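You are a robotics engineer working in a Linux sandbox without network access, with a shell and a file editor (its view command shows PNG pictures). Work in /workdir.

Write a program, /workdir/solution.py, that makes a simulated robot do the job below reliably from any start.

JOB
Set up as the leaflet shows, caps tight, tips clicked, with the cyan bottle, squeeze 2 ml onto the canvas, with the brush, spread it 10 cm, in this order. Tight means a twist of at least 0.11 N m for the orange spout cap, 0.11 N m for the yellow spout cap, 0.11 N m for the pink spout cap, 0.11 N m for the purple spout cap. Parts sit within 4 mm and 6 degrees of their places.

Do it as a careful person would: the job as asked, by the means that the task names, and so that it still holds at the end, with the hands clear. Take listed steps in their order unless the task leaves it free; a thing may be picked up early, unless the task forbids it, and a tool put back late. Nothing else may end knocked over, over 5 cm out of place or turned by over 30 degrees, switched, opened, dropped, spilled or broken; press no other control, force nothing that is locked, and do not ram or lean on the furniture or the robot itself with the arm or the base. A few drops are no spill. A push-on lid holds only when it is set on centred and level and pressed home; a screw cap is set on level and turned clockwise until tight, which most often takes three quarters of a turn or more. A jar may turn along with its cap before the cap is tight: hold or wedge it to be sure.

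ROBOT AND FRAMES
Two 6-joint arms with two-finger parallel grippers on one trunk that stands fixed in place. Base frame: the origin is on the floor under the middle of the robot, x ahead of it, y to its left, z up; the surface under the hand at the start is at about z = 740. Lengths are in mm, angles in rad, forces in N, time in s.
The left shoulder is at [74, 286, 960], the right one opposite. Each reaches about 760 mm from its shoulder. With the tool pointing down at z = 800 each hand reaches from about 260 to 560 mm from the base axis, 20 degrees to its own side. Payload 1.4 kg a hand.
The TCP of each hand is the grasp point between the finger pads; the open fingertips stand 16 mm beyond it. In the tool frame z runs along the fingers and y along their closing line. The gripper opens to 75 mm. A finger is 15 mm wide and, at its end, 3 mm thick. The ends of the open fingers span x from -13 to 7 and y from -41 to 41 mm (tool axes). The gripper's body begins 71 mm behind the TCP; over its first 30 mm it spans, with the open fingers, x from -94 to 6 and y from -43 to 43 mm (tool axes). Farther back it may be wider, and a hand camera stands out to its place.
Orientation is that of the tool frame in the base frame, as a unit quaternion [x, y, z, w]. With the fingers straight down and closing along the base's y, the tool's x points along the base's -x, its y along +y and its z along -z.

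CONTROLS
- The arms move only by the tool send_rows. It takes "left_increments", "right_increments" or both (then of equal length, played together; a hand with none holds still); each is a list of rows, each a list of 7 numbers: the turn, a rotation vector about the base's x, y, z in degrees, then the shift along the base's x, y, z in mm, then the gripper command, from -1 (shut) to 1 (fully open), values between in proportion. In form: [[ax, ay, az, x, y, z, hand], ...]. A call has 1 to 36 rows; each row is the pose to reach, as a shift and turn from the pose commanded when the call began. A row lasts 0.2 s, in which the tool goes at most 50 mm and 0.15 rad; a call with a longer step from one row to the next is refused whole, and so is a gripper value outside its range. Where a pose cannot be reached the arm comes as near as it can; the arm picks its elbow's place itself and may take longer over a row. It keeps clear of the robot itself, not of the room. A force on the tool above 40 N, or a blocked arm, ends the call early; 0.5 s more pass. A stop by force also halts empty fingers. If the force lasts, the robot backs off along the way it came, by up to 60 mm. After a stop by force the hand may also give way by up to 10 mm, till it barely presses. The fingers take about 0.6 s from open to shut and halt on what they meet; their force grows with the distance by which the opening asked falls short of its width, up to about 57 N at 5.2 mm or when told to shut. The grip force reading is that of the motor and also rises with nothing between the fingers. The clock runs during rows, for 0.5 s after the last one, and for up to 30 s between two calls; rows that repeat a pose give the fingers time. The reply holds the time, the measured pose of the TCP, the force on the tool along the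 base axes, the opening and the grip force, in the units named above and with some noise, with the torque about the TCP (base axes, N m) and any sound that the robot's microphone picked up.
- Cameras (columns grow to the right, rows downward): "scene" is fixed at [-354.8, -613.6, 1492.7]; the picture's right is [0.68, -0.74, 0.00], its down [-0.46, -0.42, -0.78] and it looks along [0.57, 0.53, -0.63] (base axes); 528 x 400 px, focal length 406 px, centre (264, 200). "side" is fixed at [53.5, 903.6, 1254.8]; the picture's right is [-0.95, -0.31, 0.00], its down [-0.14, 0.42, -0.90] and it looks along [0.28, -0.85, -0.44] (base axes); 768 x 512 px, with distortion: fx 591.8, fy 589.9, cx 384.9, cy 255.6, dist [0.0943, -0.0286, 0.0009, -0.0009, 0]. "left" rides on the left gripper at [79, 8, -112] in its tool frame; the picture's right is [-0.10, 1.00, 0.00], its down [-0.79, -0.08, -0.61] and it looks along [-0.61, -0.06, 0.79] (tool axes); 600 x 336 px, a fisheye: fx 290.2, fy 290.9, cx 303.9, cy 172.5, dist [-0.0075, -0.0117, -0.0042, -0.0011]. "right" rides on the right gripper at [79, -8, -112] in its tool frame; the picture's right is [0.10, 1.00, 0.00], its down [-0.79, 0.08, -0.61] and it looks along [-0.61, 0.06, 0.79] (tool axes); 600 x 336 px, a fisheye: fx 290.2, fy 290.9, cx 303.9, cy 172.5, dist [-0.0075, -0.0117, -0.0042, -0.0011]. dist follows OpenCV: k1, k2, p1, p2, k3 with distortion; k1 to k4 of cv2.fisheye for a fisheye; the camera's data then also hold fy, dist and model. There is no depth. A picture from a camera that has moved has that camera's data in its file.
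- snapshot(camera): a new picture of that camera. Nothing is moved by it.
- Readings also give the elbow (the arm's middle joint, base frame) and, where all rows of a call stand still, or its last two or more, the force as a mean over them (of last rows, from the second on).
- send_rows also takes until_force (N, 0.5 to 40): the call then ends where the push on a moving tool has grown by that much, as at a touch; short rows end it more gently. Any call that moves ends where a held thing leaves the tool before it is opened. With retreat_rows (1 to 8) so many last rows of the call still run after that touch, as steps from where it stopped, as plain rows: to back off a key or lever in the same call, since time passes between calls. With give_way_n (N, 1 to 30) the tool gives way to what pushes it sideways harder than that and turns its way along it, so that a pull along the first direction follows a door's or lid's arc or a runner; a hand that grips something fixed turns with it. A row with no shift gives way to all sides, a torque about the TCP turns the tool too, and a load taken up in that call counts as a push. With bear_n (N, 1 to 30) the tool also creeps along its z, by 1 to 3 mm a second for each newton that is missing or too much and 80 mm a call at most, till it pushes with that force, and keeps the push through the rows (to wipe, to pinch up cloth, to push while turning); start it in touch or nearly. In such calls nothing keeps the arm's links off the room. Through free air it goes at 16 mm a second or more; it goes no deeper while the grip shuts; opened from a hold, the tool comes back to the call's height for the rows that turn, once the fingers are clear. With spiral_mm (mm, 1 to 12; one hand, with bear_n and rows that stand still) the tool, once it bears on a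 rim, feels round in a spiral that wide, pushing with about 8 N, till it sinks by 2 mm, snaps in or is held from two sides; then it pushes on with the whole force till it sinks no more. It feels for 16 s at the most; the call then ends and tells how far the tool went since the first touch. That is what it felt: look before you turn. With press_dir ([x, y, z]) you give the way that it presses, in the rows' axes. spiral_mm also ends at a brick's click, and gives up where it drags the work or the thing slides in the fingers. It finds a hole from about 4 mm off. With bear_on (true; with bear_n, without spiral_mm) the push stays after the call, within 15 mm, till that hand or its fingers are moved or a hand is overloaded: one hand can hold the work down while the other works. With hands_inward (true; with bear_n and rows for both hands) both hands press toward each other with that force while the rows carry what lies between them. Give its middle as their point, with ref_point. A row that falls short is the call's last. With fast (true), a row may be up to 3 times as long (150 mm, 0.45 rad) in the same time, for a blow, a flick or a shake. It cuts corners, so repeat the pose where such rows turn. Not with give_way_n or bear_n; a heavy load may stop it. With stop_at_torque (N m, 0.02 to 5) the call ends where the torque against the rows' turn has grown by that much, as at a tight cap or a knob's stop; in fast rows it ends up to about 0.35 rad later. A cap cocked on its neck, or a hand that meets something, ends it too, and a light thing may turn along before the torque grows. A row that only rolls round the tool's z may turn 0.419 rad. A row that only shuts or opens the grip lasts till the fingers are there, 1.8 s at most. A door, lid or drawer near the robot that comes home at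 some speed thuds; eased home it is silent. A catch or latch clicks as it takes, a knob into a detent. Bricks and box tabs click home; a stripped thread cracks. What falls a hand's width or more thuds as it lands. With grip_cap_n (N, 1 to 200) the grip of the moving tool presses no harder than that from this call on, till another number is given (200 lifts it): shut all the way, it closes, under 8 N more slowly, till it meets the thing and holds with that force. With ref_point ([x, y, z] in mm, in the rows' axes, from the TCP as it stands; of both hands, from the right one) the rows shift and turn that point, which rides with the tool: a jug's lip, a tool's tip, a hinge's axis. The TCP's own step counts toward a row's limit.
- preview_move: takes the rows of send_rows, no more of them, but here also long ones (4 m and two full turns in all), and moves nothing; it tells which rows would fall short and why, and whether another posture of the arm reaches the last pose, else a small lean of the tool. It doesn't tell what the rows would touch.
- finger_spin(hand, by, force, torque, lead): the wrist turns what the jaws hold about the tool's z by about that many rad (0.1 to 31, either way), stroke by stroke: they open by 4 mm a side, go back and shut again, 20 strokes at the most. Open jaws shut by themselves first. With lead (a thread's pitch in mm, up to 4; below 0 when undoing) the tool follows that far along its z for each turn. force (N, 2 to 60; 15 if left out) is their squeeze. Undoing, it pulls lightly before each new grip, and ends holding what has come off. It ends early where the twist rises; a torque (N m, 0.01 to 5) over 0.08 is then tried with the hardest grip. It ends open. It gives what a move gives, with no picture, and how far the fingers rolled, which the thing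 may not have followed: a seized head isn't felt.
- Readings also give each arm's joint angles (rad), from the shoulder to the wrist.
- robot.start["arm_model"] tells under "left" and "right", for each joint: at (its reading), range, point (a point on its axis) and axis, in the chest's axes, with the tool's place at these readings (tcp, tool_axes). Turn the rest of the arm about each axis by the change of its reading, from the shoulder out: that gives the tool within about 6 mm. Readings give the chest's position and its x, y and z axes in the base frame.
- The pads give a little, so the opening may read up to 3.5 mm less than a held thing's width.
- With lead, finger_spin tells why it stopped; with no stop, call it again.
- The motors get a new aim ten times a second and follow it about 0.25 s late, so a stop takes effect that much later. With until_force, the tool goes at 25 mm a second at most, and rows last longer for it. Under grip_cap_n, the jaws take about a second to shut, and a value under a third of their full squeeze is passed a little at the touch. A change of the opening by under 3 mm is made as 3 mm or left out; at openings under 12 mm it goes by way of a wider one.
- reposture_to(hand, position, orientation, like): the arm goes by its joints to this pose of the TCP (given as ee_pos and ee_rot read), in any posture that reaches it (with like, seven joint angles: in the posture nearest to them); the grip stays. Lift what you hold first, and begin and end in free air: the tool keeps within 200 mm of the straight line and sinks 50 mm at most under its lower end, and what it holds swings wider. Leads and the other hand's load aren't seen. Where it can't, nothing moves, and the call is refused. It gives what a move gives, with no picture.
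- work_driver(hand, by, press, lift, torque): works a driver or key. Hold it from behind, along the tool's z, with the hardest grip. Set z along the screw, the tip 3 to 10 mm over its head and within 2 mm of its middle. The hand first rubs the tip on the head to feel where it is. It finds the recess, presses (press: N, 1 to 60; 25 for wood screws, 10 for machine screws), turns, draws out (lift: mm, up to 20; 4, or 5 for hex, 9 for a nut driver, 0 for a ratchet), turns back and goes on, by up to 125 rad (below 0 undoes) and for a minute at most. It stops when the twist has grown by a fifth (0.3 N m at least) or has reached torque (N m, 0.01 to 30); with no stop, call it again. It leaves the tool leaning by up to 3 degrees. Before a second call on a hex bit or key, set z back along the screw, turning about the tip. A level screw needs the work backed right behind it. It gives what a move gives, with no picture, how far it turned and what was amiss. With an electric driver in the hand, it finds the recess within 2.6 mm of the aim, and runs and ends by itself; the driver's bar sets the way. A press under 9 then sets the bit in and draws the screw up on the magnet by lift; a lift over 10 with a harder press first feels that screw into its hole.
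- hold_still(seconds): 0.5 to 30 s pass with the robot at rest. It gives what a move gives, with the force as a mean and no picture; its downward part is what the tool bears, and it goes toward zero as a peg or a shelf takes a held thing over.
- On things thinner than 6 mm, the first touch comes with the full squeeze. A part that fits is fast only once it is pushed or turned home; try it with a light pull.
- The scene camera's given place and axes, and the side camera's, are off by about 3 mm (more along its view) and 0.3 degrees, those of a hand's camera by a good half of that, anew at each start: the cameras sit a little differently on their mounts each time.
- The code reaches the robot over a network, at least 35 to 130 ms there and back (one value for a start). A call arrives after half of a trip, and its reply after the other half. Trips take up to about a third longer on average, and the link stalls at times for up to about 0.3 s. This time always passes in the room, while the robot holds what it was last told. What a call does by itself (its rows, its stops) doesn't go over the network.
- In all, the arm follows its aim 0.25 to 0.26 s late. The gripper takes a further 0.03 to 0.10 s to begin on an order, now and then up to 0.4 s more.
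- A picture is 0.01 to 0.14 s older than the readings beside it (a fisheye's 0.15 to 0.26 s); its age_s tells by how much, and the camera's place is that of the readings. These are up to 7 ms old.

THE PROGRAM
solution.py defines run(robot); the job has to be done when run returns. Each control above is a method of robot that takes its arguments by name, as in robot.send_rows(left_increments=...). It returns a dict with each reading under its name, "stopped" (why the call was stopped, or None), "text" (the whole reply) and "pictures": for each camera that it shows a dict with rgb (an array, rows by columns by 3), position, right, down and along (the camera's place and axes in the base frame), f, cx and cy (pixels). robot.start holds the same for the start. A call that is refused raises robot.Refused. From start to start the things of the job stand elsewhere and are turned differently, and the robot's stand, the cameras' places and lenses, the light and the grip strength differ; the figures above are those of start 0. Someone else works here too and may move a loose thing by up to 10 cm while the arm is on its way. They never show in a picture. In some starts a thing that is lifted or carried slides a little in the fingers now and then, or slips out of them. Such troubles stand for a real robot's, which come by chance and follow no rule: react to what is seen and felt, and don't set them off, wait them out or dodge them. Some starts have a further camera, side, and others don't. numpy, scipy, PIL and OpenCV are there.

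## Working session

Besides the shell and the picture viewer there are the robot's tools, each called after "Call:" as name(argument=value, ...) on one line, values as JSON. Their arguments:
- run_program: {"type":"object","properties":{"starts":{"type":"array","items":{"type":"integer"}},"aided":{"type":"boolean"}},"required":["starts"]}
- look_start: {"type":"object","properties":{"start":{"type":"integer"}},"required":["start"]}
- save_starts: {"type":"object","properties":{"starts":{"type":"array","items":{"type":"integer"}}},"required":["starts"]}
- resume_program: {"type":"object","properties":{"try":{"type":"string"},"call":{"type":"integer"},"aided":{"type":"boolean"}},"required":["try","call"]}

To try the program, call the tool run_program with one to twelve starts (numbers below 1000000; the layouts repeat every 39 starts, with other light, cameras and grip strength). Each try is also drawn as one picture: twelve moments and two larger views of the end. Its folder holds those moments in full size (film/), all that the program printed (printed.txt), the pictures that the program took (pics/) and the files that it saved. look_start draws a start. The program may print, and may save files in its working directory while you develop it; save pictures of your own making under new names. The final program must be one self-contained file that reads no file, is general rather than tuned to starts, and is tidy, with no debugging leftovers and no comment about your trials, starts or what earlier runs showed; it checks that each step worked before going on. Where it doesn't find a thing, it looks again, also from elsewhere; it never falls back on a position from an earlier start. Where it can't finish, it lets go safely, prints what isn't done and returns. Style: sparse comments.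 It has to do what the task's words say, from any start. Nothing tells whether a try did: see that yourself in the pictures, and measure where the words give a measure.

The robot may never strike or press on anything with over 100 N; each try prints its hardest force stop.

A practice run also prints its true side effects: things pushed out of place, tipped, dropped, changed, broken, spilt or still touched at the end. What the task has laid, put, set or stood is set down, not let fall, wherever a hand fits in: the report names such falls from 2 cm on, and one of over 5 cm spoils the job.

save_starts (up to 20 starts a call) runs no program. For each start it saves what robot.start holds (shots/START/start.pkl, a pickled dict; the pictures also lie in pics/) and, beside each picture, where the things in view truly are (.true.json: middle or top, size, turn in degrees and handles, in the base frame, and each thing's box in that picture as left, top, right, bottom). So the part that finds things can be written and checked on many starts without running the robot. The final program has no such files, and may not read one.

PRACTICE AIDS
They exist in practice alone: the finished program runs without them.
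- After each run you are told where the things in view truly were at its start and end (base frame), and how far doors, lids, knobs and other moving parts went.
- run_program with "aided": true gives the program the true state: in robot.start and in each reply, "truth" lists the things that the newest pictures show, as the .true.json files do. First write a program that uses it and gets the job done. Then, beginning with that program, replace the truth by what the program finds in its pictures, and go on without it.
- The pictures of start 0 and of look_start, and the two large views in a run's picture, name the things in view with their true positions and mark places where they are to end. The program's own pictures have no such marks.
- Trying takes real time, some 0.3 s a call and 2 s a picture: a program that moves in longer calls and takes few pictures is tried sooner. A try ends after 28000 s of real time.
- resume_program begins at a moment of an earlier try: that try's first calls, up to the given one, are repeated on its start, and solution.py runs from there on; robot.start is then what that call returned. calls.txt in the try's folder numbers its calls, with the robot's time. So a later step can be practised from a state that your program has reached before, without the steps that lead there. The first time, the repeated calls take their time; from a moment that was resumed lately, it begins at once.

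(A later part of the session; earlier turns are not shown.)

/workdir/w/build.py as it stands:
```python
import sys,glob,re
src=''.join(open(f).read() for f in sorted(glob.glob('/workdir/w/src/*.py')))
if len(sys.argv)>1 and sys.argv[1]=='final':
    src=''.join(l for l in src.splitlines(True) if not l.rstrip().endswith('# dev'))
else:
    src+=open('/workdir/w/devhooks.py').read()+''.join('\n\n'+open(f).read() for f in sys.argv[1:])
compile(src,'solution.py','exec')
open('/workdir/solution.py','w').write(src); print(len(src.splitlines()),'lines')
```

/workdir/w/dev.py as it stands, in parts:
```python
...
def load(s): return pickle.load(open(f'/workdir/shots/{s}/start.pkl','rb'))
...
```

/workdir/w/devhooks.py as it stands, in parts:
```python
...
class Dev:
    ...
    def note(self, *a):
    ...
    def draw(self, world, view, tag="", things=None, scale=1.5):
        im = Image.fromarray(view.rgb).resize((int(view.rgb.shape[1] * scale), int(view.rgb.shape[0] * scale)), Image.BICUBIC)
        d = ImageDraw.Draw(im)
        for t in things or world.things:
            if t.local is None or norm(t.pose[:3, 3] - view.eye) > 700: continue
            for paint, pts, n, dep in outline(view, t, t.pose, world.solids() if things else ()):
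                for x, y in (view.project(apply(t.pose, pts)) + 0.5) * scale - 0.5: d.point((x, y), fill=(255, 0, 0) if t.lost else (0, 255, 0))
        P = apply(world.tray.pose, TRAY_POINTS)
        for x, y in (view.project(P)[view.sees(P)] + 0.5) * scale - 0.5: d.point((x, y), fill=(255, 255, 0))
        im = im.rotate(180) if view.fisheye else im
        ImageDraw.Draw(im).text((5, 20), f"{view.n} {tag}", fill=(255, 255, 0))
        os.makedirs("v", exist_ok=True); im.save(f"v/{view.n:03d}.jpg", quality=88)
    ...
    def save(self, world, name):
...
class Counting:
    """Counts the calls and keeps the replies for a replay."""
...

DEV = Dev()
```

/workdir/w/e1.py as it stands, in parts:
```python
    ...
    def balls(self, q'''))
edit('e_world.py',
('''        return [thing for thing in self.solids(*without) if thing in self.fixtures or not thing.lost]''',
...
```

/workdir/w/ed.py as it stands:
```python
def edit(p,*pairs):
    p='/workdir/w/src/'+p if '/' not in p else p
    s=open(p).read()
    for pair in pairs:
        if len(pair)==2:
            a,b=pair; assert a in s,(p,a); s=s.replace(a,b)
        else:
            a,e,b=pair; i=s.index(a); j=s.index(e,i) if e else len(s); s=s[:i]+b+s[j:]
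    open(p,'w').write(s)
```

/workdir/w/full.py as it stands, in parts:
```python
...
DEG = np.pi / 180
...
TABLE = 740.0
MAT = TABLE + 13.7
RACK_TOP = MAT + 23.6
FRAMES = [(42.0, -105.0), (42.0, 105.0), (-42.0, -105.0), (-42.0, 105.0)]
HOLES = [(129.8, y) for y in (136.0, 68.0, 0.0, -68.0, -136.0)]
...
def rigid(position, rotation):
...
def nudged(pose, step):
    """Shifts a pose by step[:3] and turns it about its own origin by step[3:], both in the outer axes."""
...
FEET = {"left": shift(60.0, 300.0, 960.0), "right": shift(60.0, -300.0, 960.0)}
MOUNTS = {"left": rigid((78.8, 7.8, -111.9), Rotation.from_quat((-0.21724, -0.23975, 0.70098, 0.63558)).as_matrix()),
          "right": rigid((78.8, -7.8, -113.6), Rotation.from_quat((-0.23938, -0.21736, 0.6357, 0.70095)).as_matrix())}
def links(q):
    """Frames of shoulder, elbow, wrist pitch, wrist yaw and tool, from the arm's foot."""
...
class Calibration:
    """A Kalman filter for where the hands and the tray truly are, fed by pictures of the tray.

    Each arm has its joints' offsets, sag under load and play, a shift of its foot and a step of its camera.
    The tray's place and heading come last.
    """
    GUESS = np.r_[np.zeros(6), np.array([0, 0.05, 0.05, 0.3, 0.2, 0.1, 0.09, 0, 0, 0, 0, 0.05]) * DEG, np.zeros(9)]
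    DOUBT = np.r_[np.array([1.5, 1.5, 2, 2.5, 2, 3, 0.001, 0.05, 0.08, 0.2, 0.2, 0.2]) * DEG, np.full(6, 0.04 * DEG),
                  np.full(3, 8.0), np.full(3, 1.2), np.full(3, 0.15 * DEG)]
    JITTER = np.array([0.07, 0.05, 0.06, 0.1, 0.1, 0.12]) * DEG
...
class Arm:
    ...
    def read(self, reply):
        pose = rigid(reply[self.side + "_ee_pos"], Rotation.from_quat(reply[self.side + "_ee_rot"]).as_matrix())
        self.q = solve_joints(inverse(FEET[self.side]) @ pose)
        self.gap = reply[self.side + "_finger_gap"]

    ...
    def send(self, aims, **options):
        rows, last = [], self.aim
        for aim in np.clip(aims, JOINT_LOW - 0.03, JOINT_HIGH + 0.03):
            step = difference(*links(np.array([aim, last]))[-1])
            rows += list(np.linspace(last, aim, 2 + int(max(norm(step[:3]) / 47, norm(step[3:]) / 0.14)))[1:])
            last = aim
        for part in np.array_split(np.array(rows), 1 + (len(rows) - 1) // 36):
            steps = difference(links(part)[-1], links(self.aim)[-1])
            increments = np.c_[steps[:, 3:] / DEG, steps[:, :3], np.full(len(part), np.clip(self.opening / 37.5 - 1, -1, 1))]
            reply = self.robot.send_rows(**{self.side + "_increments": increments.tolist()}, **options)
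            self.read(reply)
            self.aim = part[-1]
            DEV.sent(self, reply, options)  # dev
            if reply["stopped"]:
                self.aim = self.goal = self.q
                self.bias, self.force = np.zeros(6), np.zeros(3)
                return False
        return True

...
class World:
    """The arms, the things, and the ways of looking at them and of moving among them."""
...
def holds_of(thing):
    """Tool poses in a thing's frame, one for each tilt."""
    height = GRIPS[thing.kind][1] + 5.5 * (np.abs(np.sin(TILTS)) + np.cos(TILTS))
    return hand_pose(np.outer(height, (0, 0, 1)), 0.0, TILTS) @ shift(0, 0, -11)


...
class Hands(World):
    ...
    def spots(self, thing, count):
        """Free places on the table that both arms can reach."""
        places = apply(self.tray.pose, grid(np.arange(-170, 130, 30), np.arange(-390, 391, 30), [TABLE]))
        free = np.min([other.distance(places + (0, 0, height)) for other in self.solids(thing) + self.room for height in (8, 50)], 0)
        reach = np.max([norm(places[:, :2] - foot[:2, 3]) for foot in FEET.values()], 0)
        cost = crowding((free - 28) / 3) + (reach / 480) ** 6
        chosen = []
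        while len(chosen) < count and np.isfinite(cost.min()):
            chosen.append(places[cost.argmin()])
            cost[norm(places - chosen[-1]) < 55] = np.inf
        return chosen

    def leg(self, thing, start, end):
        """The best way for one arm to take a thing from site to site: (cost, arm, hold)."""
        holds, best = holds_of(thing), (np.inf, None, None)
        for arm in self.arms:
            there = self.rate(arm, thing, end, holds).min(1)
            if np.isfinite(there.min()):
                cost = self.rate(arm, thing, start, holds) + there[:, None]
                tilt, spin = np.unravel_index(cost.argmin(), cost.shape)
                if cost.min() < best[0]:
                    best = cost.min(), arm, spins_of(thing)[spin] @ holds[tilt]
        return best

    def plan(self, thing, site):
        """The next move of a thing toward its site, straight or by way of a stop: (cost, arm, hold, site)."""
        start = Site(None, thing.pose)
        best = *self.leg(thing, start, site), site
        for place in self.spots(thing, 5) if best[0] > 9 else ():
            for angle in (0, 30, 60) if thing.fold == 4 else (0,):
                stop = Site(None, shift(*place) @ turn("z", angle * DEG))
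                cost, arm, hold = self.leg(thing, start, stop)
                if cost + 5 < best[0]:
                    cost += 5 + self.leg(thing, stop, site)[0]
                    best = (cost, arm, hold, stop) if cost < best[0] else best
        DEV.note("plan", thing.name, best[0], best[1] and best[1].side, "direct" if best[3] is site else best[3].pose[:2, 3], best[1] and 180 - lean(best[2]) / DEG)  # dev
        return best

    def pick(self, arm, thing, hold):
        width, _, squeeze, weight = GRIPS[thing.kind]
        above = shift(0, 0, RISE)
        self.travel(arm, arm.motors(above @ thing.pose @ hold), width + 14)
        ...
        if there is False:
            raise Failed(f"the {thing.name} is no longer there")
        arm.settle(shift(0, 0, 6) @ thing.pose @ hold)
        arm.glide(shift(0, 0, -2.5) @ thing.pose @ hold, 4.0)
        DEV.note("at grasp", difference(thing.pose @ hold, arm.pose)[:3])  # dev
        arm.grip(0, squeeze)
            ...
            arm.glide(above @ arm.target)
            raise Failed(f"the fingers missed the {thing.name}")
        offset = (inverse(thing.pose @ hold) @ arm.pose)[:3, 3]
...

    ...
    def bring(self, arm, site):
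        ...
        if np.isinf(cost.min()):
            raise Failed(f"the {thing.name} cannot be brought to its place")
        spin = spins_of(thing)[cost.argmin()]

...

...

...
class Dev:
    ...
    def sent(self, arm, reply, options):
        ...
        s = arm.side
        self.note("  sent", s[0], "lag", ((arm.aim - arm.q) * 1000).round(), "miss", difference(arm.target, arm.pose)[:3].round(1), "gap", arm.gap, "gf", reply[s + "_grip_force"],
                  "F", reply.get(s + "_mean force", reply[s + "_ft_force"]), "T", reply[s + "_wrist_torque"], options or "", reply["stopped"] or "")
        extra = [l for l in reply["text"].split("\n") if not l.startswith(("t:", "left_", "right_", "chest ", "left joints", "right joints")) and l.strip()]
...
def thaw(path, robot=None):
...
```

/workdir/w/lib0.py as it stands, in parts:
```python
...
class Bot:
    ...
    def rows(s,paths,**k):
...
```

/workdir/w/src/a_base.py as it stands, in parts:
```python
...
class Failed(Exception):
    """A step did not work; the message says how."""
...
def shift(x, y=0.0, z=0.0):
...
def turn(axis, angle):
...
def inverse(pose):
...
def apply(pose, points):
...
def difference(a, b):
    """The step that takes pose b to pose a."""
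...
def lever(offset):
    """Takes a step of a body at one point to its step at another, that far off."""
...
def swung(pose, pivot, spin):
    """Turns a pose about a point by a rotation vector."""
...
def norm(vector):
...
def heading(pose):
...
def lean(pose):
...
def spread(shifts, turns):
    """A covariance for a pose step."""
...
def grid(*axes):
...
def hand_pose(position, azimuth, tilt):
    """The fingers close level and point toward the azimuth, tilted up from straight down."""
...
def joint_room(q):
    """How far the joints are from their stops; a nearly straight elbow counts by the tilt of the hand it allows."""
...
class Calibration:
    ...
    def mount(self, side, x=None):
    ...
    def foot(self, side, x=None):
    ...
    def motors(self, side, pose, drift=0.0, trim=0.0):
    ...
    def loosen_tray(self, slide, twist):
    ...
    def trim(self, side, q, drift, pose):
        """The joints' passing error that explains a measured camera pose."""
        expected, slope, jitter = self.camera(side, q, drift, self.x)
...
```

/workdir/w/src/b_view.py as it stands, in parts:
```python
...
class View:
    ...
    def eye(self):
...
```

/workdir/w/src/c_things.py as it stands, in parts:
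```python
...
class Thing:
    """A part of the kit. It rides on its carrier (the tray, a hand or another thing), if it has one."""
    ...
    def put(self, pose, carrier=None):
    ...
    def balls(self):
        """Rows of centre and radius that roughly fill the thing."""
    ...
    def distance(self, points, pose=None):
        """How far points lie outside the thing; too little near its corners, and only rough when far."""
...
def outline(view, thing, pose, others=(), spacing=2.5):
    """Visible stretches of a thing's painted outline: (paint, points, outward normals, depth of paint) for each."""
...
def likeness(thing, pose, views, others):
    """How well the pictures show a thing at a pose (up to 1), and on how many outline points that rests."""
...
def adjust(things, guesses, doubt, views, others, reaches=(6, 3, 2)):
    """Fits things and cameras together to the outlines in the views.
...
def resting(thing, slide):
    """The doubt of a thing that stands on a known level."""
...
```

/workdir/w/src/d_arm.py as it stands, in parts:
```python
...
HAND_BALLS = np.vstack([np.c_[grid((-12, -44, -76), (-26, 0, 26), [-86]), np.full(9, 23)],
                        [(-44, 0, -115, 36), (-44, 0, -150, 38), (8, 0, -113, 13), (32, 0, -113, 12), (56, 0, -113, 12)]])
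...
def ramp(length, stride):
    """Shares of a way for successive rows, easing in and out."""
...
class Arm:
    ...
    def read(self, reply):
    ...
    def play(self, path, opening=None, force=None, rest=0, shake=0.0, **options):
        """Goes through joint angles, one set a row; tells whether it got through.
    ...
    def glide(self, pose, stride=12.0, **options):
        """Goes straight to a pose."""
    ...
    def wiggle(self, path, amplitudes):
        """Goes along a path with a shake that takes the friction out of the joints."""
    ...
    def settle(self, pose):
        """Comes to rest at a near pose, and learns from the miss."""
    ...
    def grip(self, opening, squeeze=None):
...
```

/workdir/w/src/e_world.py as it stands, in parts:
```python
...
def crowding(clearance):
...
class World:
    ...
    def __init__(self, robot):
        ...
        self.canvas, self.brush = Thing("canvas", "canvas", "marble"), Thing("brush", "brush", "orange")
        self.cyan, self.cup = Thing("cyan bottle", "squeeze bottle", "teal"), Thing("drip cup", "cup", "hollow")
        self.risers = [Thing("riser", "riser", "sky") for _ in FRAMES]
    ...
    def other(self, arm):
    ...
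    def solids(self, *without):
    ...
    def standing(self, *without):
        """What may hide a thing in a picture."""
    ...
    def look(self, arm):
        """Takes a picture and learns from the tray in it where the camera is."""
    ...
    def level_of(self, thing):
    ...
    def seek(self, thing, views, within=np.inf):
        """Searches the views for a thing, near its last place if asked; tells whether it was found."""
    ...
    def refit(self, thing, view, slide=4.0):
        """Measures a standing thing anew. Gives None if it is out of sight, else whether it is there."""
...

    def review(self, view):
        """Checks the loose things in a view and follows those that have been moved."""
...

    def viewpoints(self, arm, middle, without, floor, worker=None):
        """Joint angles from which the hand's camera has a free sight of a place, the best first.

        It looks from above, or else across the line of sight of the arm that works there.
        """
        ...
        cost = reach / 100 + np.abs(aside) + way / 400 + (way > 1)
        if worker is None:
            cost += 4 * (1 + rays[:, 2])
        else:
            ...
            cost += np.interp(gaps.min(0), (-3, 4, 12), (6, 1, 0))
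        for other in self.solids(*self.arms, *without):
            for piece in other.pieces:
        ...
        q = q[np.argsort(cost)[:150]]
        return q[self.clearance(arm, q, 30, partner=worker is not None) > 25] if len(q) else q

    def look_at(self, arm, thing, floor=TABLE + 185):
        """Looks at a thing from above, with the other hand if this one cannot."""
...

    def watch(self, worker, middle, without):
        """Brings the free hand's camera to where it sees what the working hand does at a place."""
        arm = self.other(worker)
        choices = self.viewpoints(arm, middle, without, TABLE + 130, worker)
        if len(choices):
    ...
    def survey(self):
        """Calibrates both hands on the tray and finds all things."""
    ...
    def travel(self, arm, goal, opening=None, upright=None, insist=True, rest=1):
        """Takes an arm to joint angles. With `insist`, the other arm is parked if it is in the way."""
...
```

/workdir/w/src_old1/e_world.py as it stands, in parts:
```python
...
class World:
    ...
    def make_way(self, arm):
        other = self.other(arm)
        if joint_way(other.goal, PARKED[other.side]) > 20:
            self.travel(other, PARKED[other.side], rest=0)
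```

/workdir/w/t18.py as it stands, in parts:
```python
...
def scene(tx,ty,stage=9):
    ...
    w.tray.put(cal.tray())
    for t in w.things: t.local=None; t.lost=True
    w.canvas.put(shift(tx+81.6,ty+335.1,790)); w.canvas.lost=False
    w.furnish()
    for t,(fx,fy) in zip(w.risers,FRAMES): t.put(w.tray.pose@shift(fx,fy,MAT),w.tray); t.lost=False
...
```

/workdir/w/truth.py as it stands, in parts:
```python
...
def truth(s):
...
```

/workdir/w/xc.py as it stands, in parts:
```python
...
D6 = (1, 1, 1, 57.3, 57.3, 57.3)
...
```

```bash
cd /workdir/w; cat > e2.py <<'E'
from ed import edit
edit('e_world.py',
('''        if worker is None:
            cost += 4''','        for other in self.solids(*self.arms','''        other = self.other(arm)
        if across:
            sight = middle - (other.pose @ self.calibration.mount(other.side))[:3, 3]
            cost += 2.5 / (norm(np.cross(rays, sight / norm(sight))) + 0.01) + 2 * (rays[:, 2] + 0.55) ** 2
        else:
            cost += 4 * (1 + rays[:, 2])
        centres, radii = other.balls(other.q, other.gap, False)
        along = np.clip((centres - middle) @ rays.T, -reach, 0)
        gaps = norm((centres - middle)[:, None] - along[..., None] * rays) - radii[:, None]
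        cost += np.interp(gaps.min(0), (-3, 4, 12), (6, 1, 0))
'''),
('without, floor, worker=None):','without, floor, across=False):'),
('or else across the line of sight of the arm that works there.',"or else across the other camera's line of sight."),
('partner=worker is not None)','partner=across or self.other(arm).held is not None)'),
('''    def watch(self, worker, middle, without):''','''    def watch(self, worker, middle, without, across=True):'''),
('TABLE + 130, worker)','TABLE + 130, across)'),
('''    def review(self, view):''','''    def gauge(self, doubts, views):
        """Measures things together with the cameras; each has its own doubt against what carries it."""
        things = list(doubts)
        owners = things + [view.arm for view in views]
        poses = [thing.pose for thing in things] + [view.pose for view in views]
        chain = np.eye(6 * len(owners)).reshape(len(owners), 6, -1)
        for i, thing in enumerate(things):
            if thing.carrier in owners:
                j = owners.index(thing.carrier)
                chain[i] += lever(poses[i][:3, 3] - poses[j][:3, 3]) @ chain[j]
                if j >= len(things):
                    poses[i] = poses[j] @ inverse(self.calibration.mount(thing.carrier.side)) @ thing.local
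        chain = chain.reshape(6 * len(owners), -1)
        doubt = chain @ block_diag(*doubts.values(), *(view.doubt for view in views)) @ chain.T
        found, covariance = adjust(things, poses[:len(things)], doubt, views, self.standing())
        for i, owner in enumerate(owners): DEV.note("   gauge", getattr(owner, "name", None) or owner.side, difference(found[i], poses[i]) * D6, np.sqrt(covariance.diagonal()[6 * i:6 * i + 6]) * D6)  # dev
        for view, pose in zip(views, found[len(things):]):
            view.pose, view.arm.trim = pose, self.calibration.trim(view.arm.side, view.q, view.drift, pose)
        for thing, pose in zip(things, found):
            thing.put(pose, thing.carrier)
        for view in views: DEV.draw(self, view, "gauge", things)  # dev

    def look_both(self, arm):
        """A view from the other hand and one from this one, both placed against the tray as it is now."""
        first, tray = self.look(self.other(arm)), self.tray.pose
        second = self.look(arm)
        if first.placed:
            first.pose = self.tray.pose @ inverse(tray) @ first.pose
        return [first, second]

    def review(self, view):'''))
s=open('src/e_world.py').read().replace("        other = self.other(arm)\n        if across","        partner = self.other(arm)\n        if across").replace("(other.pose @ self.calibration.mount(other.side))","(partner.pose @ self.calibration.mount(partner.side))").replace("other.balls(other.q, other.gap, False)","partner.balls(partner.q, partner.gap, False)").replace("across or self.other(arm).held","across or partner.held")
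open('src/e_world.py','w').write(s)
s=open('devhooks.py').read().replace("outline(view, t, t.pose, world.solids() if things else ())","outline(view, t, t.pose, world.standing() if things else ())").replace("DEV = Dev()","DEV = Dev()\nD6 = (1, 1, 1, 57.3, 57.3, 57.3)")
open('devhooks.py','w').write(s)
E
python e2.py
cat > src/f_hands.py <<'E'


# ---------------------------------------------------------------- picking up and setting down

# Width between the fingers, height of their lowest corner, squeeze, weight.
GRIPS = {"riser": (35.5, 46.0, 25.0, 0.1), "bottle": (23.6, 97.0, 30.0, 1.0), "cap": (32.0, 2.5, 30.0, 0.0),
         "tip": (13.0, 6.5, 200.0, 0.0), "cup": (47.5, 42.0, 6.0, 0.1), "squeeze bottle": (42.0, 50.0, 5.0, 1.0),
         "canvas": (18.0, 0.0, 200.0, 1.0), "brush": (19.0, 1.5, 200.0, 0.2)}
TILTS = np.array([-16, -8, 0, 8, 16, 24, 31, 37, 42, 46, 50, 55, 60, 66, 72]) * DEG
RISE = 32.0


def holds_of(thing, tilts=TILTS):
    """Tool poses in a thing's frame, one for each tilt."""
    height = GRIPS[thing.kind][1] + 5.5 * (np.abs(np.sin(tilts)) + np.cos(tilts))
    return hand_pose(np.outer(height, (0, 0, 1)), 0.0, tilts) @ shift(0, 0, -11)


def spins_of(thing):
    return turn("z", np.arange(thing.fold) * 2 * np.pi / thing.fold)


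def clear_of(thing, tool, share=1.0):
    """Where the open hand comes from and goes back to: above the thing, or behind it if it is taken from the side."""
    if thing.kind in ("squeeze bottle", "canvas"):
        return tool @ shift(0, 0, -48 * share)
    return shift(0, 0, RISE * share) @ tool


class Site:
    """Where a thing is to go: a pose on a carrier, entered from above by some depth and maybe pressed home."""

    def __init__(self, carrier, local, depth=0.0, snap=0.0):
        self.carrier, self.local, self.depth, self.snap = carrier, local, depth, snap

    @property
    def pose(self):
        return self.local if self.carrier is None else self.carrier.pose @ self.local


class Hands(World):
    """Takes things from place to place."""

    # Planning

    def rate_way(self, arm, tools, gap, without, load=False):
        """The cost of going through tool poses; their first axis runs along the way."""
        q = arm.motors(tools)
        room = joint_room(q).min(0)
        good, cost = room > 0.0, np.full(room.shape, np.inf)
        if good.any():
            clearance = self.clearance(arm, q[:, good].reshape(-1, 6), gap, without, load, False)
            cost[good] = (crowding(clearance.reshape(len(q), -1).min(0) - 1) + (0.12 / (room[good] + 0.02)) ** 2
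                          + 0.25 * (q[0, good, 4:] ** 2).sum(-1))
        return cost

    def rate(self, arm, thing, site, holds):
        """The cost of working on a thing at a site, for each hold and each spin of the thing."""
        tools = site.pose @ spins_of(thing) @ holds[:, None]
        way = np.array([tools, clear_of(thing, tools, 0.7), shift(0, 0, RISE + site.depth) @ tools])
        return self.rate_way(arm, way, GRIPS[thing.kind][0] + 14, (thing,)) + (np.pi - lean(tools)) ** 2

    def spots(self, thing, count):
        """Free places on the table that both arms can reach."""
        places = apply(self.tray.pose, grid(np.arange(-170, 130, 30), np.arange(-390, 391, 30), [TABLE]))
        free = np.min([other.distance(places + (0, 0, height)) for other in self.solids(thing) + self.room for height in (8, 50)], 0)
        reach = np.max([norm(places[:, :2] - foot[:2, 3]) for foot in FEET.values()], 0)
        cost = crowding((free - 28) / 3) + (reach / 480) ** 6
        chosen = []
        while len(chosen) < count and np.isfinite(cost.min()):
            chosen.append(places[cost.argmin()])
            cost[norm(places - chosen[-1]) < 55] = np.inf
        return chosen

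    def leg(self, thing, start, end):
        """The best way for one arm to take a thing from site to site: (cost, arm, hold)."""
        holds, best = holds_of(thing), (np.inf, None, None)
        for arm in self.arms:
            there = self.rate(arm, thing, end, holds).min(1)
            if there.min() < best[0]:
                cost = self.rate(arm, thing, start, holds) + there[:, None]
                tilt, spin = np.unravel_index(cost.argmin(), cost.shape)
                if cost.min() < best[0]:
                    best = cost.min(), arm, spins_of(thing)[spin] @ holds[tilt]
        return best

    def plan(self, thing, site):
        """The next move of a thing toward its site, straight or by way of a stop: (cost, arm, hold, site)."""
        start = Site(None, thing.pose)
        best = *self.leg(thing, start, site), site
        for place in self.spots(thing, 5) if best[0] > 10 else ():
            for angle in (0, 30, 60) if thing.fold == 4 else (0,):
                stop = Site(None, shift(*place) @ turn("z", angle * DEG))
                cost, arm, hold = self.leg(thing, start, stop)
                if cost + 6 < best[0]:
                    cost += 6 + self.leg(thing, stop, site)[0]
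                    best = (cost, arm, hold, stop) if cost < best[0] else best
        DEV.note("plan", thing.name, best[0], best[1] and best[1].side, "direct" if best[3] is site else best[3].pose[:2, 3], best[1] and 180 - lean(best[2]) / DEG)  # dev
        return best

    # Measuring

    def in_hand(self, arm, slide):
        """The doubt of a held thing, which can slide and swing between the pads."""
        axes = np.kron(np.eye(2), arm.pose[:3, :3]) @ lever(arm.held.local[:3, 3] - (0, 0, 11))
        return axes @ spread((slide, 0.7, slide), (0.4, slide, 0.4)) @ axes.T

    def stack(self, thing):
        """The doubts of a thing in the rack and of those under it, the lowest first."""
        if thing is None or thing is self.tray:
            return {}
        own = spread((1.2, 1.2, 0.3), (0.1, 0.1, 0.01)) if thing.carrier is self.tray else spread(0.2, (0.2, 0.2, 0.01))
        return {**self.stack(thing.carrier), thing: own}

    def measure(self, arm, site, watched, slide):
        """Measures how the held thing lies in the hand and where it is against its site."""
        thing = arm.held
        views = self.look_both(arm) if watched else [self.look(arm)]
        self.gauge({**self.stack(site.carrier), thing: self.in_hand(arm, slide)}, views)
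        score, count = likeness(thing, thing.pose, views, self.standing())
        DEV.note("measured", thing.name, score, count, difference(thing.pose, site.pose)[:3], "lean", lean(thing.pose) / DEG)  # dev

    # Acting

    def pick(self, arm, thing, hold):
        width, _, squeeze, weight = GRIPS[thing.kind]
        self.travel(arm, arm.motors(clear_of(thing, thing.pose @ hold)), width + 14)
        view = self.look(arm)
        there = self.refit(thing, view, max(1.5, np.sqrt(thing.doubt[:2, :2].trace())))
        DEV.draw(self, view, "pick", [thing])  # dev
        if there is False:
            thing.lost = True
            raise Failed(f"the {thing.name} is no longer there")
        tool = thing.pose @ hold
        arm.settle(clear_of(thing, tool, 0.19))
        arm.glide(clear_of(thing, tool, -0.07), 4.0)
        DEV.note("at grasp", difference(tool, arm.pose)[:3])  # dev
        arm.grip(0, squeeze)
        if abs(arm.gap - width + 1) > 4:
            arm.grip(width + 14)
            arm.glide(clear_of(thing, arm.target))
            thing.lost = True
            raise Failed(f"the fingers missed the {thing.name}")
        offset = (inverse(tool) @ arm.pose)[:3, 3]
        thing.carrier, thing.local, arm.held = arm, shift(-offset[0], 0, -offset[2]) @ inverse(hold), thing
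        arm.bare_bias = arm.bias
        arm.glide(shift(0, 0, RISE) @ arm.target, force=(0, 0, weight))

    def bring(self, arm, site):
        """Carries the held thing above its site; gives the tool's pose as a function of the thing's place there."""
        thing = arm.held
        cost = self.rate(arm, thing, site, inverse(thing.local)[None])[0]
        if np.isinf(cost.min()):
            raise Failed(f"the {thing.name} cannot be brought to its place")
        spin = spins_of(thing)[cost.argmin()]

        def tool(height, x=0.0, y=0.0):
            return shift(x, y, height) @ site.pose @ spin @ inverse(thing.local)

        self.travel(arm, arm.motors(tool(site.depth + 24)))
        return tool

    def line_up(self, arm, site, tool, watched):
        for _ in range(4):
            arm.settle(tool(site.depth + 6))
            self.measure(arm, site, watched, 1.0)
            if norm(difference(arm.pose, tool(0))[:2]) < 1.8:
                break

    def enter(self, arm, site, tool, radius):
        """Lowers the held thing lightly into the site, circling if a radius is given; tells whether it went in."""
        row = np.arange(22 if radius else 12)
        height = np.interp(row, (1, 9), (site.depth + 5, max(site.depth - 12, -3)))
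        circle = np.interp(row, (5, 10, 16, 20), (0, 0.6, 1, 0)) * radius * np.exp(0.9j * row)
        arm.wiggle(arm.motors(tool(height, circle.real, circle.imag)), np.interp(row, (0, len(row) - 4, len(row)), (1.2, 1.3, 0.4)))
        height = difference(arm.pose, tool(0))[2]
        DEV.note("entered", radius, difference(arm.pose, tool(0))[:3])  # dev
        return height < max(site.depth - 7, (site.depth + site.snap) / 2)

    def click(self, arm, tool):
        """Presses a push fit home, harder each time, till it is heard."""
        for press in (14, 22, 28):
            share = np.r_[np.linspace(0, 1, 7)[1:], 1, 1, np.linspace(1, 0, 5)[1:]]
            arm.play(arm.motors(tool(-share * press / 8)), force=np.outer(share, (0, 0, -press)), rest=1)
            DEV.note("pressed", press, difference(arm.pose, tool(0)) * D6)  # dev
            if "click" in arm.heard:
                return True
        return False

    def release(self, arm, pose, carrier):
        thing, arm.held = arm.held, None
        thing.put(pose, carrier)
        thing.doubt = resting(thing, 2.0)
        arm.grip(GRIPS[thing.kind][0] + 12)
        arm.bias = arm.bare_bias
        arm.glide(clear_of(thing, arm.target), force=np.zeros(3))

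    def set_down(self, arm, site):
        thing = arm.held
        tool = self.bring(arm, site)
        watched = site.depth > 0 and self.watch(arm, site.pose[:3, 3] + (0, 0, site.depth + 18), (site.carrier,))
        self.measure(arm, site, watched, 2.0)
        for radius in (0, 1.8, 3.0, 4.0) if site.depth else ():
            self.line_up(arm, site, tool, watched)
            if self.enter(arm, site, tool, radius) and (not site.snap or self.click(arm, tool)):
                break
            arm.glide(tool(site.depth + 8))
        else:
            if site.depth:
                raise Failed(f"the {thing.name} does not go into its place")
            arm.settle(tool(6))
        arm.glide(tool(-3), 5.0, force=(0, 0, -1), rest=1)
        DEV.note("down", difference(arm.pose, tool(0)) * D6)  # dev
        self.calibration.loosen_tray(0.5, 0.1)
        pose = thing.pose
        place = site.pose[:3, 3] if site.depth else (*pose[:2, 3], site.pose[2, 3])
        self.release(arm, shift(*place) @ turn("z", heading(pose)), site.carrier)
        if watched:
            views = self.look_both(arm)
            self.gauge({**self.stack(site.carrier), thing: spread((1.5, 1.5, 2.5), (1.5, 1.5, 3 if thing.fold < 5 else 0.01))}, views)
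            DEV.note("PLACED", thing.name, likeness(thing, thing.pose, views, self.standing()), difference(thing.pose, site.pose) * D6)  # dev
            thing.put(shift(*thing.pose[:2, 3], site.pose[2, 3]) @ turn("z", heading(thing.pose)), site.carrier)

    def hunt(self, thing):
        if thing.local is None or not self.seek(thing, [self.look_at(self.nearest(thing), thing)], 140):
            raise Failed(f"the {thing.name} was not found")

    def nearest(self, thing):
        return min(self.arms, key=lambda arm: norm(FEET[arm.side][:3, 3] - thing.pose[:3, 3]))

    def locate(self, thing, accuracy):
        """Makes sure of a loose thing's place."""
        if not thing.lost and thing.doubt[:2, :2].trace() > accuracy ** 2:
            thing.lost = self.refit(thing, self.look_at(self.nearest(thing), thing)) is False
        if thing.lost:
            self.hunt(thing)

    def move(self, thing, site):
        for _ in range(6):
            try:
                self.locate(thing, 1.0 if thing.kind == "tip" else 2.0)
                _, arm, hold, end = self.plan(thing, site)
                if arm is None:
                    raise Failed(f"the {thing.name} cannot be reached")
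                self.pick(arm, thing, hold)
            except Failed as trouble:
                DEV.note("TROUBLE", trouble)  # dev
                continue
            self.set_down(arm, end)
            if end is site:
                return
        raise Failed(f"the {thing.name} is not in its place")
E
cat > src/g_job.py <<'E'


# ---------------------------------------------------------------- the job

CAP_START, CAP_SEAT, PITCH = 103.3, 97.3, 3.0
CANVAS_LEVEL = MAT + 60.5


def canvas_holds():
    """Level tool poses in the canvas's frame that pinch its edge."""
    edges = [(side * 65, y, 90 + side * 90) for y in np.arange(-112, 113, 16) for side in (1, -1)]
    edges += [(x, side * 125, -90 * side) for x in np.arange(-48, 49, 8) for side in (1, -1)]
    x, y, azimuth, roll = np.array([(x, y, azimuth + swing, roll) for x, y, azimuth in edges
                                    for swing in range(-55, 56, 5) for roll in (90, -90)]).T
    return hand_pose(np.c_[x, y, np.full(len(x), 8.6)], azimuth * DEG, np.pi / 2) @ turn("z", roll * DEG)


def dipped(tool, angle, pivot=None):
    """Points a level tool downward by an angle, about the middle of its pads or another pivot."""
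    pivot = apply(tool, (0, 0, 8))[..., 0, :] if pivot is None else pivot
    return swung(tool, pivot, np.cross((0, 0, 1), tool[..., :3, 2]) * np.asarray(angle)[..., None])


class Job(Hands):
    def place_risers(self):
        waiting = list(self.risers)
        for x, y in FRAMES:
            site = Site(self.tray, shift(x, y, MAT), 5.0)
            riser = min(waiting, key=lambda riser: self.leg(riser, Site(None, riser.pose), site)[0])
            self.move(riser, site)
            waiting.remove(riser)

    def least_dip(self, arm, pose, holds):
        """For each hold on the canvas, how far the hand must point downward to reach it, and at what further cost."""
        dips, costs = np.full((2, len(holds)), np.inf)
        for dip in np.array([0, 3, 5, 7, 10, 13, 16, 20, 24, 28]) * DEG:
            left = np.isinf(dips)
            tools = dipped(pose @ holds[left], dip)
            cost = self.rate_way(arm, np.array([tools, tools @ shift(0, 0, -35), shift(0, 0, 35) @ tools]), 36, (self.canvas,))
            dips[left], costs[left] = np.where(cost < 9, dip, np.inf), cost
        return dips, costs

    def place_canvas(self):
        canvas, arm = self.canvas, self.nearest(self.canvas)
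        self.refit(canvas, self.look_at(arm, canvas, TABLE + 230))
        site = Site(self.tray, shift(0, 0, CANVAS_LEVEL))
        holds = canvas_holds()
        body = np.vstack([HAND_BALLS, np.r_[MOUNTS[arm.side][:3, 3], 18]])
        holds = holds[(canvas.distance(apply(holds, body[:, :3]), np.eye(4)) - body[:, 3]).min(1) > 10]
        end_dips, end_costs = self.least_dip(arm, site.pose, holds)
        holds, end_dips, end_costs = (rows[np.isfinite(end_dips)] for rows in (holds, end_dips, end_costs))
        dips, costs = self.least_dip(arm, canvas.pose, holds)
        best = (costs + end_costs + (0.4 * dips + end_dips) / DEG).argmin()
        hold, dip, end_dip = holds[best], dips[best], end_dips[best]
        DEV.note("canvas hold", hold[:2, 3], np.arctan2(hold[1, 2], hold[0, 2]) / DEG, hold[2, 1], dip / DEG, end_dip / DEG, costs[best], end_costs[best])  # dev

        tool = dipped(canvas.pose @ hold, dip)
        self.travel(arm, arm.motors(clear_of(canvas, tool)), 44)
        DEV.draw(self, self.look(arm), "canvas pick", [canvas])  # dev
        arm.settle(clear_of(canvas, tool, 0.6))
        arm.wiggle(arm.motors(tool @ shift(0, 0, np.linspace(-24, 0, 8))), np.linspace(1.3, 0.6, 8))
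        DEV.note("at grasp", difference(tool, arm.pose) * D6)  # dev
        DEV.draw(self, self.look(arm), "canvas pick", [canvas])  # dev
        arm.grip(0, 200)
        DEV.note("gripped", difference(tool, arm.pose) * D6)  # dev
        canvas.carrier, canvas.local, arm.held, arm.bare_bias = arm, inverse(hold), canvas, arm.bias
        sunk = self.level_of(canvas) - apply(arm.target @ canvas.local, canvas.points)[:, 2].min()
        arm.glide(shift(0, 0, sunk + 25) @ arm.target, force=(0, 0, GRIPS["canvas"][3]))

        def level():
            return site.pose @ inverse(canvas.local)

        corners = apply(self.tray.pose, grid((-58, 58), (-121, 121), [CANVAS_LEVEL]))
        pivot = corners[(corners @ level()[:3, 2]).argmax()]
        self.travel(arm, arm.motors(shift(0, 0, 30) @ dipped(level(), end_dip, pivot)), upright=False)
        self.watch(arm, apply(canvas.pose, canvas.middle)[0], (), False)
        self.measure(arm, site, True, 3.0)
        DEV.save(self, "canvas_held")  # dev
        for _ in range(3):
            tool = shift(0, 0, 8) @ dipped(level(), end_dip, pivot)
            arm.settle(tool)
            self.measure(arm, site, True, 1.0)
            miss = difference(arm.pose, shift(0, 0, 8) @ dipped(level(), end_dip, pivot))
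            DEV.note("canvas miss", miss * D6)  # dev
            if norm(miss[:2]) < 1.5:
                break
        arm.wiggle(arm.motors(shift(0, 0, np.linspace(7, -2, 7)) @ dipped(level(), end_dip, pivot)), np.linspace(1.2, 0.6, 7))
        DEV.note("touched", difference(arm.pose, dipped(level(), end_dip, pivot)) * D6)  # dev
        DEV.draw(self, self.look(self.other(arm)), "touched", [canvas])  # dev
        share = np.linspace(0, 1, 11)[1:]
        tools = dipped(dipped(level(), end_dip * (1 - share), pivot) , end_dip * share)
        arm.held, arm.bias = None, arm.bare_bias
        arm.play(arm.motors(tools), np.interp(share, (0, 0.3, 0.6, 1), (13, 21, 27, 36)), np.zeros(3), rest=1)
        canvas.put(site.pose, self.tray)
        DEV.draw(self, self.look(self.other(arm)), "lowered", [canvas])  # dev
        arm.glide(clear_of(canvas, arm.target), 8.0)
        view = self.look(self.other(arm))
        self.gauge({canvas: spread((3, 3, 0.5), (0.3, 0.3, 2))}, [view])
        DEV.note("PLACED canvas", difference(canvas.pose, site.pose) * D6)  # dev

    def place_bottle(self, k):
        self.move(self.bottles[k], Site(self.tray, shift(*HOLES[k], MAT), RACK_TOP - MAT))

    def sweep(self, cap):
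        """The best arm and hold for turning a cap, and the angles between which the hand can swing about it."""
        holds, best = holds_of(cap), (-np.inf,)
        seat = Site(cap.carrier, shift(0, 0, CAP_SEAT), -12)
        for arm in self.arms:
            for hold, tilt, free in zip(holds, TILTS, self.rate(arm, cap, seat, holds) < 9):
                for first in np.flatnonzero(free & ~np.roll(free, 1)):
                    span = 10 * (np.roll(free, -first).argmin() - 1)
                    merit = np.log(min(span, 170) + 1) - 1.5 * tilt ** 2
                    if merit > best[0]:
                        best = merit, arm, hold, 10 * first * DEG, (10 * first + span) * DEG
        if len(best) < 2 or best[3] == best[4]:
            raise Failed(f"the {cap.name} cannot be turned")
        DEV.note("sweep", best[1].side, 180 - lean(best[2]) / DEG, best[3] / DEG, best[4] / DEG)  # dev
        return best[1:]

    def cap_height(self, arm, cap):
        self.gauge({**self.stack(cap.carrier), cap: spread((0.3, 0.3, 2.5), (0.5, 0.5, 0.01))}, [self.look(arm)])
        cap.local = shift(0, 0, cap.local[2, 3])
        DEV.note("cap height", cap.local[2, 3])  # dev
        return cap.local[2, 3]

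    def stroke(self, arm, tool, start, end, press, hard):
        """Grips the cap, turns it while pressing the bottle down so that it stays, lets go and swings back."""
        count = int(np.ceil(abs(end - start) / 0.11))
        if hard:
            angles, loads = np.linspace(start, end, 11), np.interp(np.arange(11), (0, 2, 6, 7, 10), (0, 0.5, 1, 1, 0))
        else:
            angles, loads = np.r_[start, start, np.linspace(start, end, count + 1), end, end], np.r_[0, 0.6, np.ones(count + 1), 0.4, 0]
        back = end + (start - end) * ramp(abs(end - start), 0.125)
        openings = np.r_[np.zeros(len(angles) + 1), np.full(len(back) + 1, 45)]
        angles, loads = np.r_[angles, end, end, back], press * np.r_[loads, np.zeros(len(back) + 2)]
        return arm.play(arm.motors(tool(angles, -loads / 6)), openings, np.outer(loads, (0, 0, -1)), grip_cap_n=200)

    def screw(self, cap):
        arm, hold, low, high = self.sweep(cap)
        base = cap.carrier.pose

        def tool(angle, height=0.0):
            return shift(*cap.pose[:3, 3]) @ shift(0, 0, height) @ turn("z", heading(base) + angle) @ hold

        self.travel(arm, arm.motors(tool(high, 24)), 45)
        self.look(arm)
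        arm.settle(tool(high, 1))
        for _ in range(4):
            needed = (self.cap_height(arm, cap) - CAP_SEAT) / PITCH * 2 * np.pi
            if needed < 0.8:
                break
            for _ in range(int(np.ceil(min(needed + 0.8, 8) / (high - low)))):
                self.stroke(arm, tool, high, low, 8, False)
                cap.local = shift(0, 0, max(cap.local[2, 3] - PITCH * (high - low) / (2 * np.pi), CAP_SEAT))
            self.calibration.loosen_tray(1.0, 0.2)
        DEV.truth(self, cap)  # dev
        middle, half = (low + high) / 2, min((high - low) / 2, 22 * DEG)
        arm.play(arm.motors(tool(np.linspace(high, middle + half, 2 + int((high - middle - half) / 0.12)))))
        for _ in range(3):
            self.stroke(arm, tool, middle + half, middle - half, 24, True)
            DEV.truth(self, cap)  # dev
        self.cap_height(arm, cap)
        cap.local = shift(0, 0, CAP_SEAT)
        arm.glide(tool(middle + half, RISE))

    def fit_cap(self, k):
        self.move(self.caps[k], Site(self.bottles[k], shift(0, 0, CAP_START), 110 - CAP_START))
        DEV.save(self, f"cap_on{k}")  # dev
        self.screw(self.caps[k])

    def fit_tip(self, k):
        self.move(self.tips[k], Site(self.caps[k], shift(0, 0, 27), 13, 6))

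    def place_cup(self):
        self.move(self.cup, Site(self.tray, shift(*HOLES[4], MAT), RACK_TOP - MAT))
E
cat >> devhooks.py <<'E'


def dev_truth(world, *things, camera=None):
    if "truth" not in world.robot.start: return
    T = world.robot.snapshot(camera=camera or "scene").get("truth") or []
    if isinstance(T, dict): T = T.get("things", T)
    for t in T:
        if any(x.name.split()[0] in t["name"] for x in things):
            DEV.note("   TRUTH", t["name"], t["centre"], t.get("yaw"), t.get("tilt"))
DEV.truth = dev_truth
def start_number():
    return int(os.getcwd().rsplit("start", 1)[1].split("_")[0])
E
cat > y1.py <<'E'
def run(robot):
    w = Job(Counting(robot)); w.survey(); DEV.save(w, "survey")
    n = start_number()
    if n in (0, 2, 6):
        w.place_risers(); DEV.save(w, "risers")
        w.place_canvas(); DEV.save(w, "canvas")
    else:
        k = {1: 2, 5: 3, 27: 0}[n]
        w.place_bottle(k); DEV.save(w, "bottle")
        w.fit_cap(k); DEV.save(w, "cap")
        w.fit_tip(k); DEV.save(w, "tip")
        w.place_cup(); DEV.save(w, "cup")
E
python build.py y1.py; cat runs 2>/dev/null; sed -n 1,12p /workdir/runs/017_start1/log.txt | cut -c1-250; grep -h TRUTH /workdir/runs/020_start1/log.txt | head -2 | cut -c1-600
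```

```text
1822 lines
[315 t640 c1]   sent r lag [  3.   6. -15. -14. -13.  -6.] miss [4.  2.7 4.4] gap 44.40 gf 0.10 F [-3.84, -3.39, -0.6] T [0.03, -0.02, 0.04]  
[315 t640 c1]   TEXT ['stops so far: 4']
[316 t645 c1]   sent r lag [  1.   0. -13. -12.  -1.  -3.] miss [3.9 3.5 6.5] gap 44.40 gf 0.00 F [-6.2, -4.9, -2.1] T [0.04, -0.08, -0.05]  
[316 t645 c1]   TEXT ['stops so far: 4']
[316 t645 c1] settle [  3.98   3.52   6.62  11.26 -21.15   3.1 ]
[317 t646 c1]   sent r lag [  0.  -2.  -7. -18.   3.  -5.] miss [3.9 3.3 6.1] gap 44.40 gf 0.00 F [-1.98, -0.94, -0.26] T [0.0, -0.02, -0.07]  
[317 t646 c1]   TEXT ['stops so far: 4']
[318 t649 c1]   sent r lag [ -5.  16. -34.   2.  15.   6.] miss [ 1.5 -0.4 -1.7] gap 44.40 gf 0.10 F [-2.2, -0.4, 0.7] T [0.0, -0.01, -0.04]  
[318 t649 c1]   TEXT ['stops so far: 4']
[318 t649 c1] back [ -1.61   0.84 102.89  -0.88  -0.6   28.04] dq [ 0.17 -0.5   1.03 -0.87 -0.82  0.9 ] tau [-0.41  1.31 -2.75  0.02  0.15  0.06] work -0.142
[319 t651 c1]   sent r lag [  2. -10.  -5. -22.  -4.   3.] miss [1.7 1.3 6.4] gap 44.40 gf 0.10 F [-0.4, -0.1, -0.5] T [0.04, -0.03, 0.06]  
[319 t651 c1]   TEXT ['stops so far: 4']
[366 t726 c1] TRUTH start [{'name': 'short pink bottle', 'centre': [608.0, 49.0, 809.0], 'size': [44.0, 44.0, 110.0], 'yaw': -7.0, 'tilt': 0, 'foot_top_z': [754.0, 864.0]}, {'name': 'pink spout cap', 'centre': [608.0, 49.0, 871.0], 'size': [32.0, 32.0, 40.0], 'yaw': 175.0, 'tilt': 0, 'foot_top_z': [851.0, 891.0]}]
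[371 t735 c1] TRUTH 12 [{'name': 'short pink bottle', 'centre': [607.0, 50.0, 809.0], 'size': [44.0, 44.0, 110.0], 'yaw': -33.0, 'tilt': 0, 'foot_top_z': [754.0, 864.0]}, {'name': 'pink spout cap', 'centre': [608.0, 51.0, 871.0], 'size': [32.0, 32.0, 40.0], 'yaw': 145.0, 'tilt': 0, 'foot_top_z': [851.0, 891.0]}]
```

```bash
cd /workdir/w; cat > mock.py <<'E'
import sys
extra=sys.argv[1:]
from dev import *
import full
class Mock:
    class Refused(Exception): pass
    def __init__(self,start):
        self.start=start; self.t=0; self.w=None; self.n=0
        self.pose={s:rigid(start[s+'_ee_pos'],Rotation.from_quat(start[s+'_ee_rot']).as_matrix()) for s in FEET}; self.gap={s:75. for s in FEET}
    def reply(self):
        r=dict(t=self.t,stopped=None,text='click',pictures={})
        for a in self.w.arms:
            s=a.side; P=FEET[s]@links(a.goal)[-1]
            r.update({s+'_ee_pos':P[:3,3],s+'_ee_rot':Rotation.from_matrix(P[:3,:3]).as_quat(),s+'_finger_gap':self.gap[s],s+'_grip_force':0,s+'_ft_force':[0,0,0],s+'_wrist_torque':[0,0,0]})
        return r
    def send_rows(self,**kw):
        for a in self.w.arms:
            rows=kw.get(a.side+'_increments')
            if rows:
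                R=np.array(rows); assert len(R)<=36 and np.abs(R[:,6]).max()<=1 and np.isfinite(R).all()
                P=nudged(np.eye(4),np.vstack([np.zeros(6),np.c_[R[:,3:6],R[:,:3]*DEG]])); d=difference(P[1:],P[:-1])
                assert norm(d[:,:3]).max()<=50 and norm(d[:,3:]).max()<=0.15,(norm(d[:,:3]).max(),norm(d[:,3:]).max())
                self.t+=0.2*len(R)+0.65; g=(R[-1,6]+1)*37.5
                near=[t for t in self.w.things if t.local is not None and t.distance(a.pose[None,:3,3]+8*a.pose[:3,2])[0]<4]
                if near: g=max(g,GRIPS[min(near,key=lambda t:t.distance(a.pose[None,:3,3]+8*a.pose[:3,2])[0]).kind][0]-1)
                self.gap[a.side]=g
        return self.reply()
    def hold_still(self,seconds): self.t+=seconds; return self.reply()
    def snapshot(self,camera):
        r=self.reply(); p=dict(self.start['pictures'][camera]); self.n+=1
        if camera in FEET:
            a=self.w.arms[camera=='right']; C=FEET[camera]@links(a.q)[-1]@MOUNTS[camera]
            p.update(position=C[:3,3],right=C[:3,0],down=C[:3,1],along=C[:3,2])
        p['rgb']=np.full_like(p['rgb'],128); r['pictures']={camera:p}; return r
def mock_world(state,s,cls=None):
    os.makedirs('/tmp/mock',exist_ok=True); m=Mock(load(s)); w=thaw(state,m); w.__class__=cls or Job; m.w=w; os.chdir('/tmp/mock')
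    full.World.place_view=lambda self,v:False; full.likeness=lambda *a:(0.9,50); DEV.draw=lambda *a,**k:None; DEV.save=lambda *a:None
    return w,m
E
cat > t20.py <<'E'
from mock import *
s=int(sys.argv[1])
w,m=mock_world(f'/workdir/runs/008_start{s}/state_survey.pkl',s)
def ch(arm,cap): return cap.local[2,3]
w.cap_height=ch
def timed(f,*a):
    t,c,n=m.t,time.process_time(),m.n; f(*a); print(f.__name__,a,'sim %.0f cpu %.1f pics %d'%(m.t-t,time.process_time()-c,m.n-n))
timed(w.place_risers); timed(w.place_canvas)
for f in (w.place_bottle,w.fit_cap,w.fit_tip):
    for k in range(4): timed(f,k)
timed(w.place_cup); print(m.t,m.n,time.process_time())
E
python t20.py 2; grep -E "plan|sweep|canvas hold|TROUBLE" /tmp/mock/log.txt
```

```text
[26 t0 c1] plan riser 2.02 left direct 46.00Traceback (most recent call last):
  File "/workdir/w/t20.py", line 8, in <module>
    timed(w.place_risers); timed(w.place_canvas)
    ~~~~~^^^^^^^^^^^^^^^^
  File "/workdir/w/t20.py", line 7, in timed
    t,c,n=m.t,time.process_time(),m.n; f(*a); print(f.__name__,a,'sim %.0f cpu %.1f pics %d'%(m.t-t,time.process_time()-c,m.n-n))
                                       ~^^^^
  File "/workdir/w/full.py", line 1562, in place_risers
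    self.move(riser, site)
    ~~~~~~~~~^^^^^^^^^^^^^
  File "/workdir/w/full.py", line 1525, in move
    self.pick(arm, thing, hold)
    ~~~~~~~~~^^^^^^^^^^^^^^^^^^
  File "/workdir/w/full.py", line 1409, in pick
    there = self.refit(thing, view, max(1.5, np.sqrt(thing.doubt[:2, :2].trace())))
  File "/workdir/w/full.py", line 1065, in refit
    if score < thing.convincing:
               ^^^^^^^^^^^^^^^^
AttributeError: 'Thing' object has no attribute 'convincing'
```

```bash
cd /workdir/w; python - <<'E'
s=open('mock.py').read()
s=s.replace("    full.World.place_view","""    for t in w.things:
        n=Thing(t.name,t.kind,t.paint); keep={k:getattr(t,k) for k in('carrier','local','doubt','lost')}; t.__dict__.update(n.__dict__); t.__dict__.update(keep)
    full.World.place_view""")
open('mock.py','w').write(s)
E
python t20.py 2; grep -E "plan|sweep|canvas hold|TROUBLE" /tmp/mock/log.txt
```

```text
place_risers () sim 132 cpu 6.3 pics 24
place_canvas () sim 41 cpu 4.2 pics 10
place_bottle (0,) sim 75 cpu 5.1 pics 10
place_bottle (1,) sim 72 cpu 4.4 pics 6
place_bottle (2,) sim 67 cpu 4.7 pics 10
place_bottle (3,) sim 35 cpu 2.2 pics 7
fit_cap (0,) sim 174 cpu 4.6 pics 7
fit_cap (1,) sim 173 cpu 4.2 pics 7
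fit_cap (2,) sim 186 cpu 4.7 pics 7
fit_cap (3,) sim 191 cpu 6.8 pics 7
fit_tip (0,) sim 38 cpu 2.1 pics 3
fit_tip (1,) sim 67 cpu 3.7 pics 7
fit_tip (2,) sim 31 cpu 0.8 pics 3
fit_tip (3,) sim 30 cpu 1.4 pics 3
place_cup () sim 33 cpu 0.9 pics 3
1343.600000000003 114 56.966552884
[26 t0 c1] plan riser 2.02 left direct 46.00
[26 t35 c3] plan riser 0.82 left direct 24.00
[26 t65 c4] plan riser 1.18 left direct 31.00
[26 t101 c6] plan riser 0.76 left direct 8.00
[26 t135 c10] canvas hold [-65. -48.] 20.00 1.00 16.00 0.00 3.05 3.53
[26 t173 c13] plan orange bottle 8.60 right [357.46 -54.25] 31.00
[26 t210 c15] plan orange bottle 1.74 left direct 46.00
[26 t248 c18] plan yellow bottle 9.83 right [357.46 -54.25] 46.00
[26 t286 c20] plan yellow bottle 1.99 left direct 46.00
[26 t320 c23] plan pink bottle 8.56 right [357.46 -54.25] 0.00
[26 t350 c24] plan pink bottle 2.27 left direct 50.00
[26 t387 c26] plan purple bottle 3.17 left direct 55.00
[26 t422 c30] plan orange cap 9.08 right [357.46 -54.25] 24.00
[26 t454 c31] plan orange cap 2.27 left direct 46.00
[26 t489 c32] sweep left 46.00 240.00 330.00
[26 t596 c34] plan yellow cap 9.07 right [357.46 -54.25] 8.00
[26 t628 c35] plan yellow cap 2.42 left direct 46.00
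[26 t660 c36] sweep left 42.00 250.00 310.00
[26 t769 c39] plan pink cap 12.26 right [ 417.23 -144.4 ] 50.00
[26 t808 c40] plan pink cap 2.92 left direct 50.00
[26 t840 c41] sweep left 46.00 230.00 280.00
[26 t955 c44] plan purple cap 11.64 right [357.46 -54.25] 31.00
[26 t989 c46] plan purple cap 4.40 left direct 50.00
[26 t1024 c47] sweep right 60.00 320.00 380.00
[26 t1146 c48] plan orange tip 3.09 left direct 46.00
[26 t1183 c52] plan yellow tip 9.35 right [357.46 -54.25] 8.00
[26 t1214 c53] plan yellow tip 3.15 left direct 50.00
[26 t1250 c54] plan pink tip 3.27 left direct 50.00
[26 t1281 c55] plan purple tip 8.97 left direct 50.00
[26 t1311 c56] plan drip cup 4.38 right direct 60.00
```

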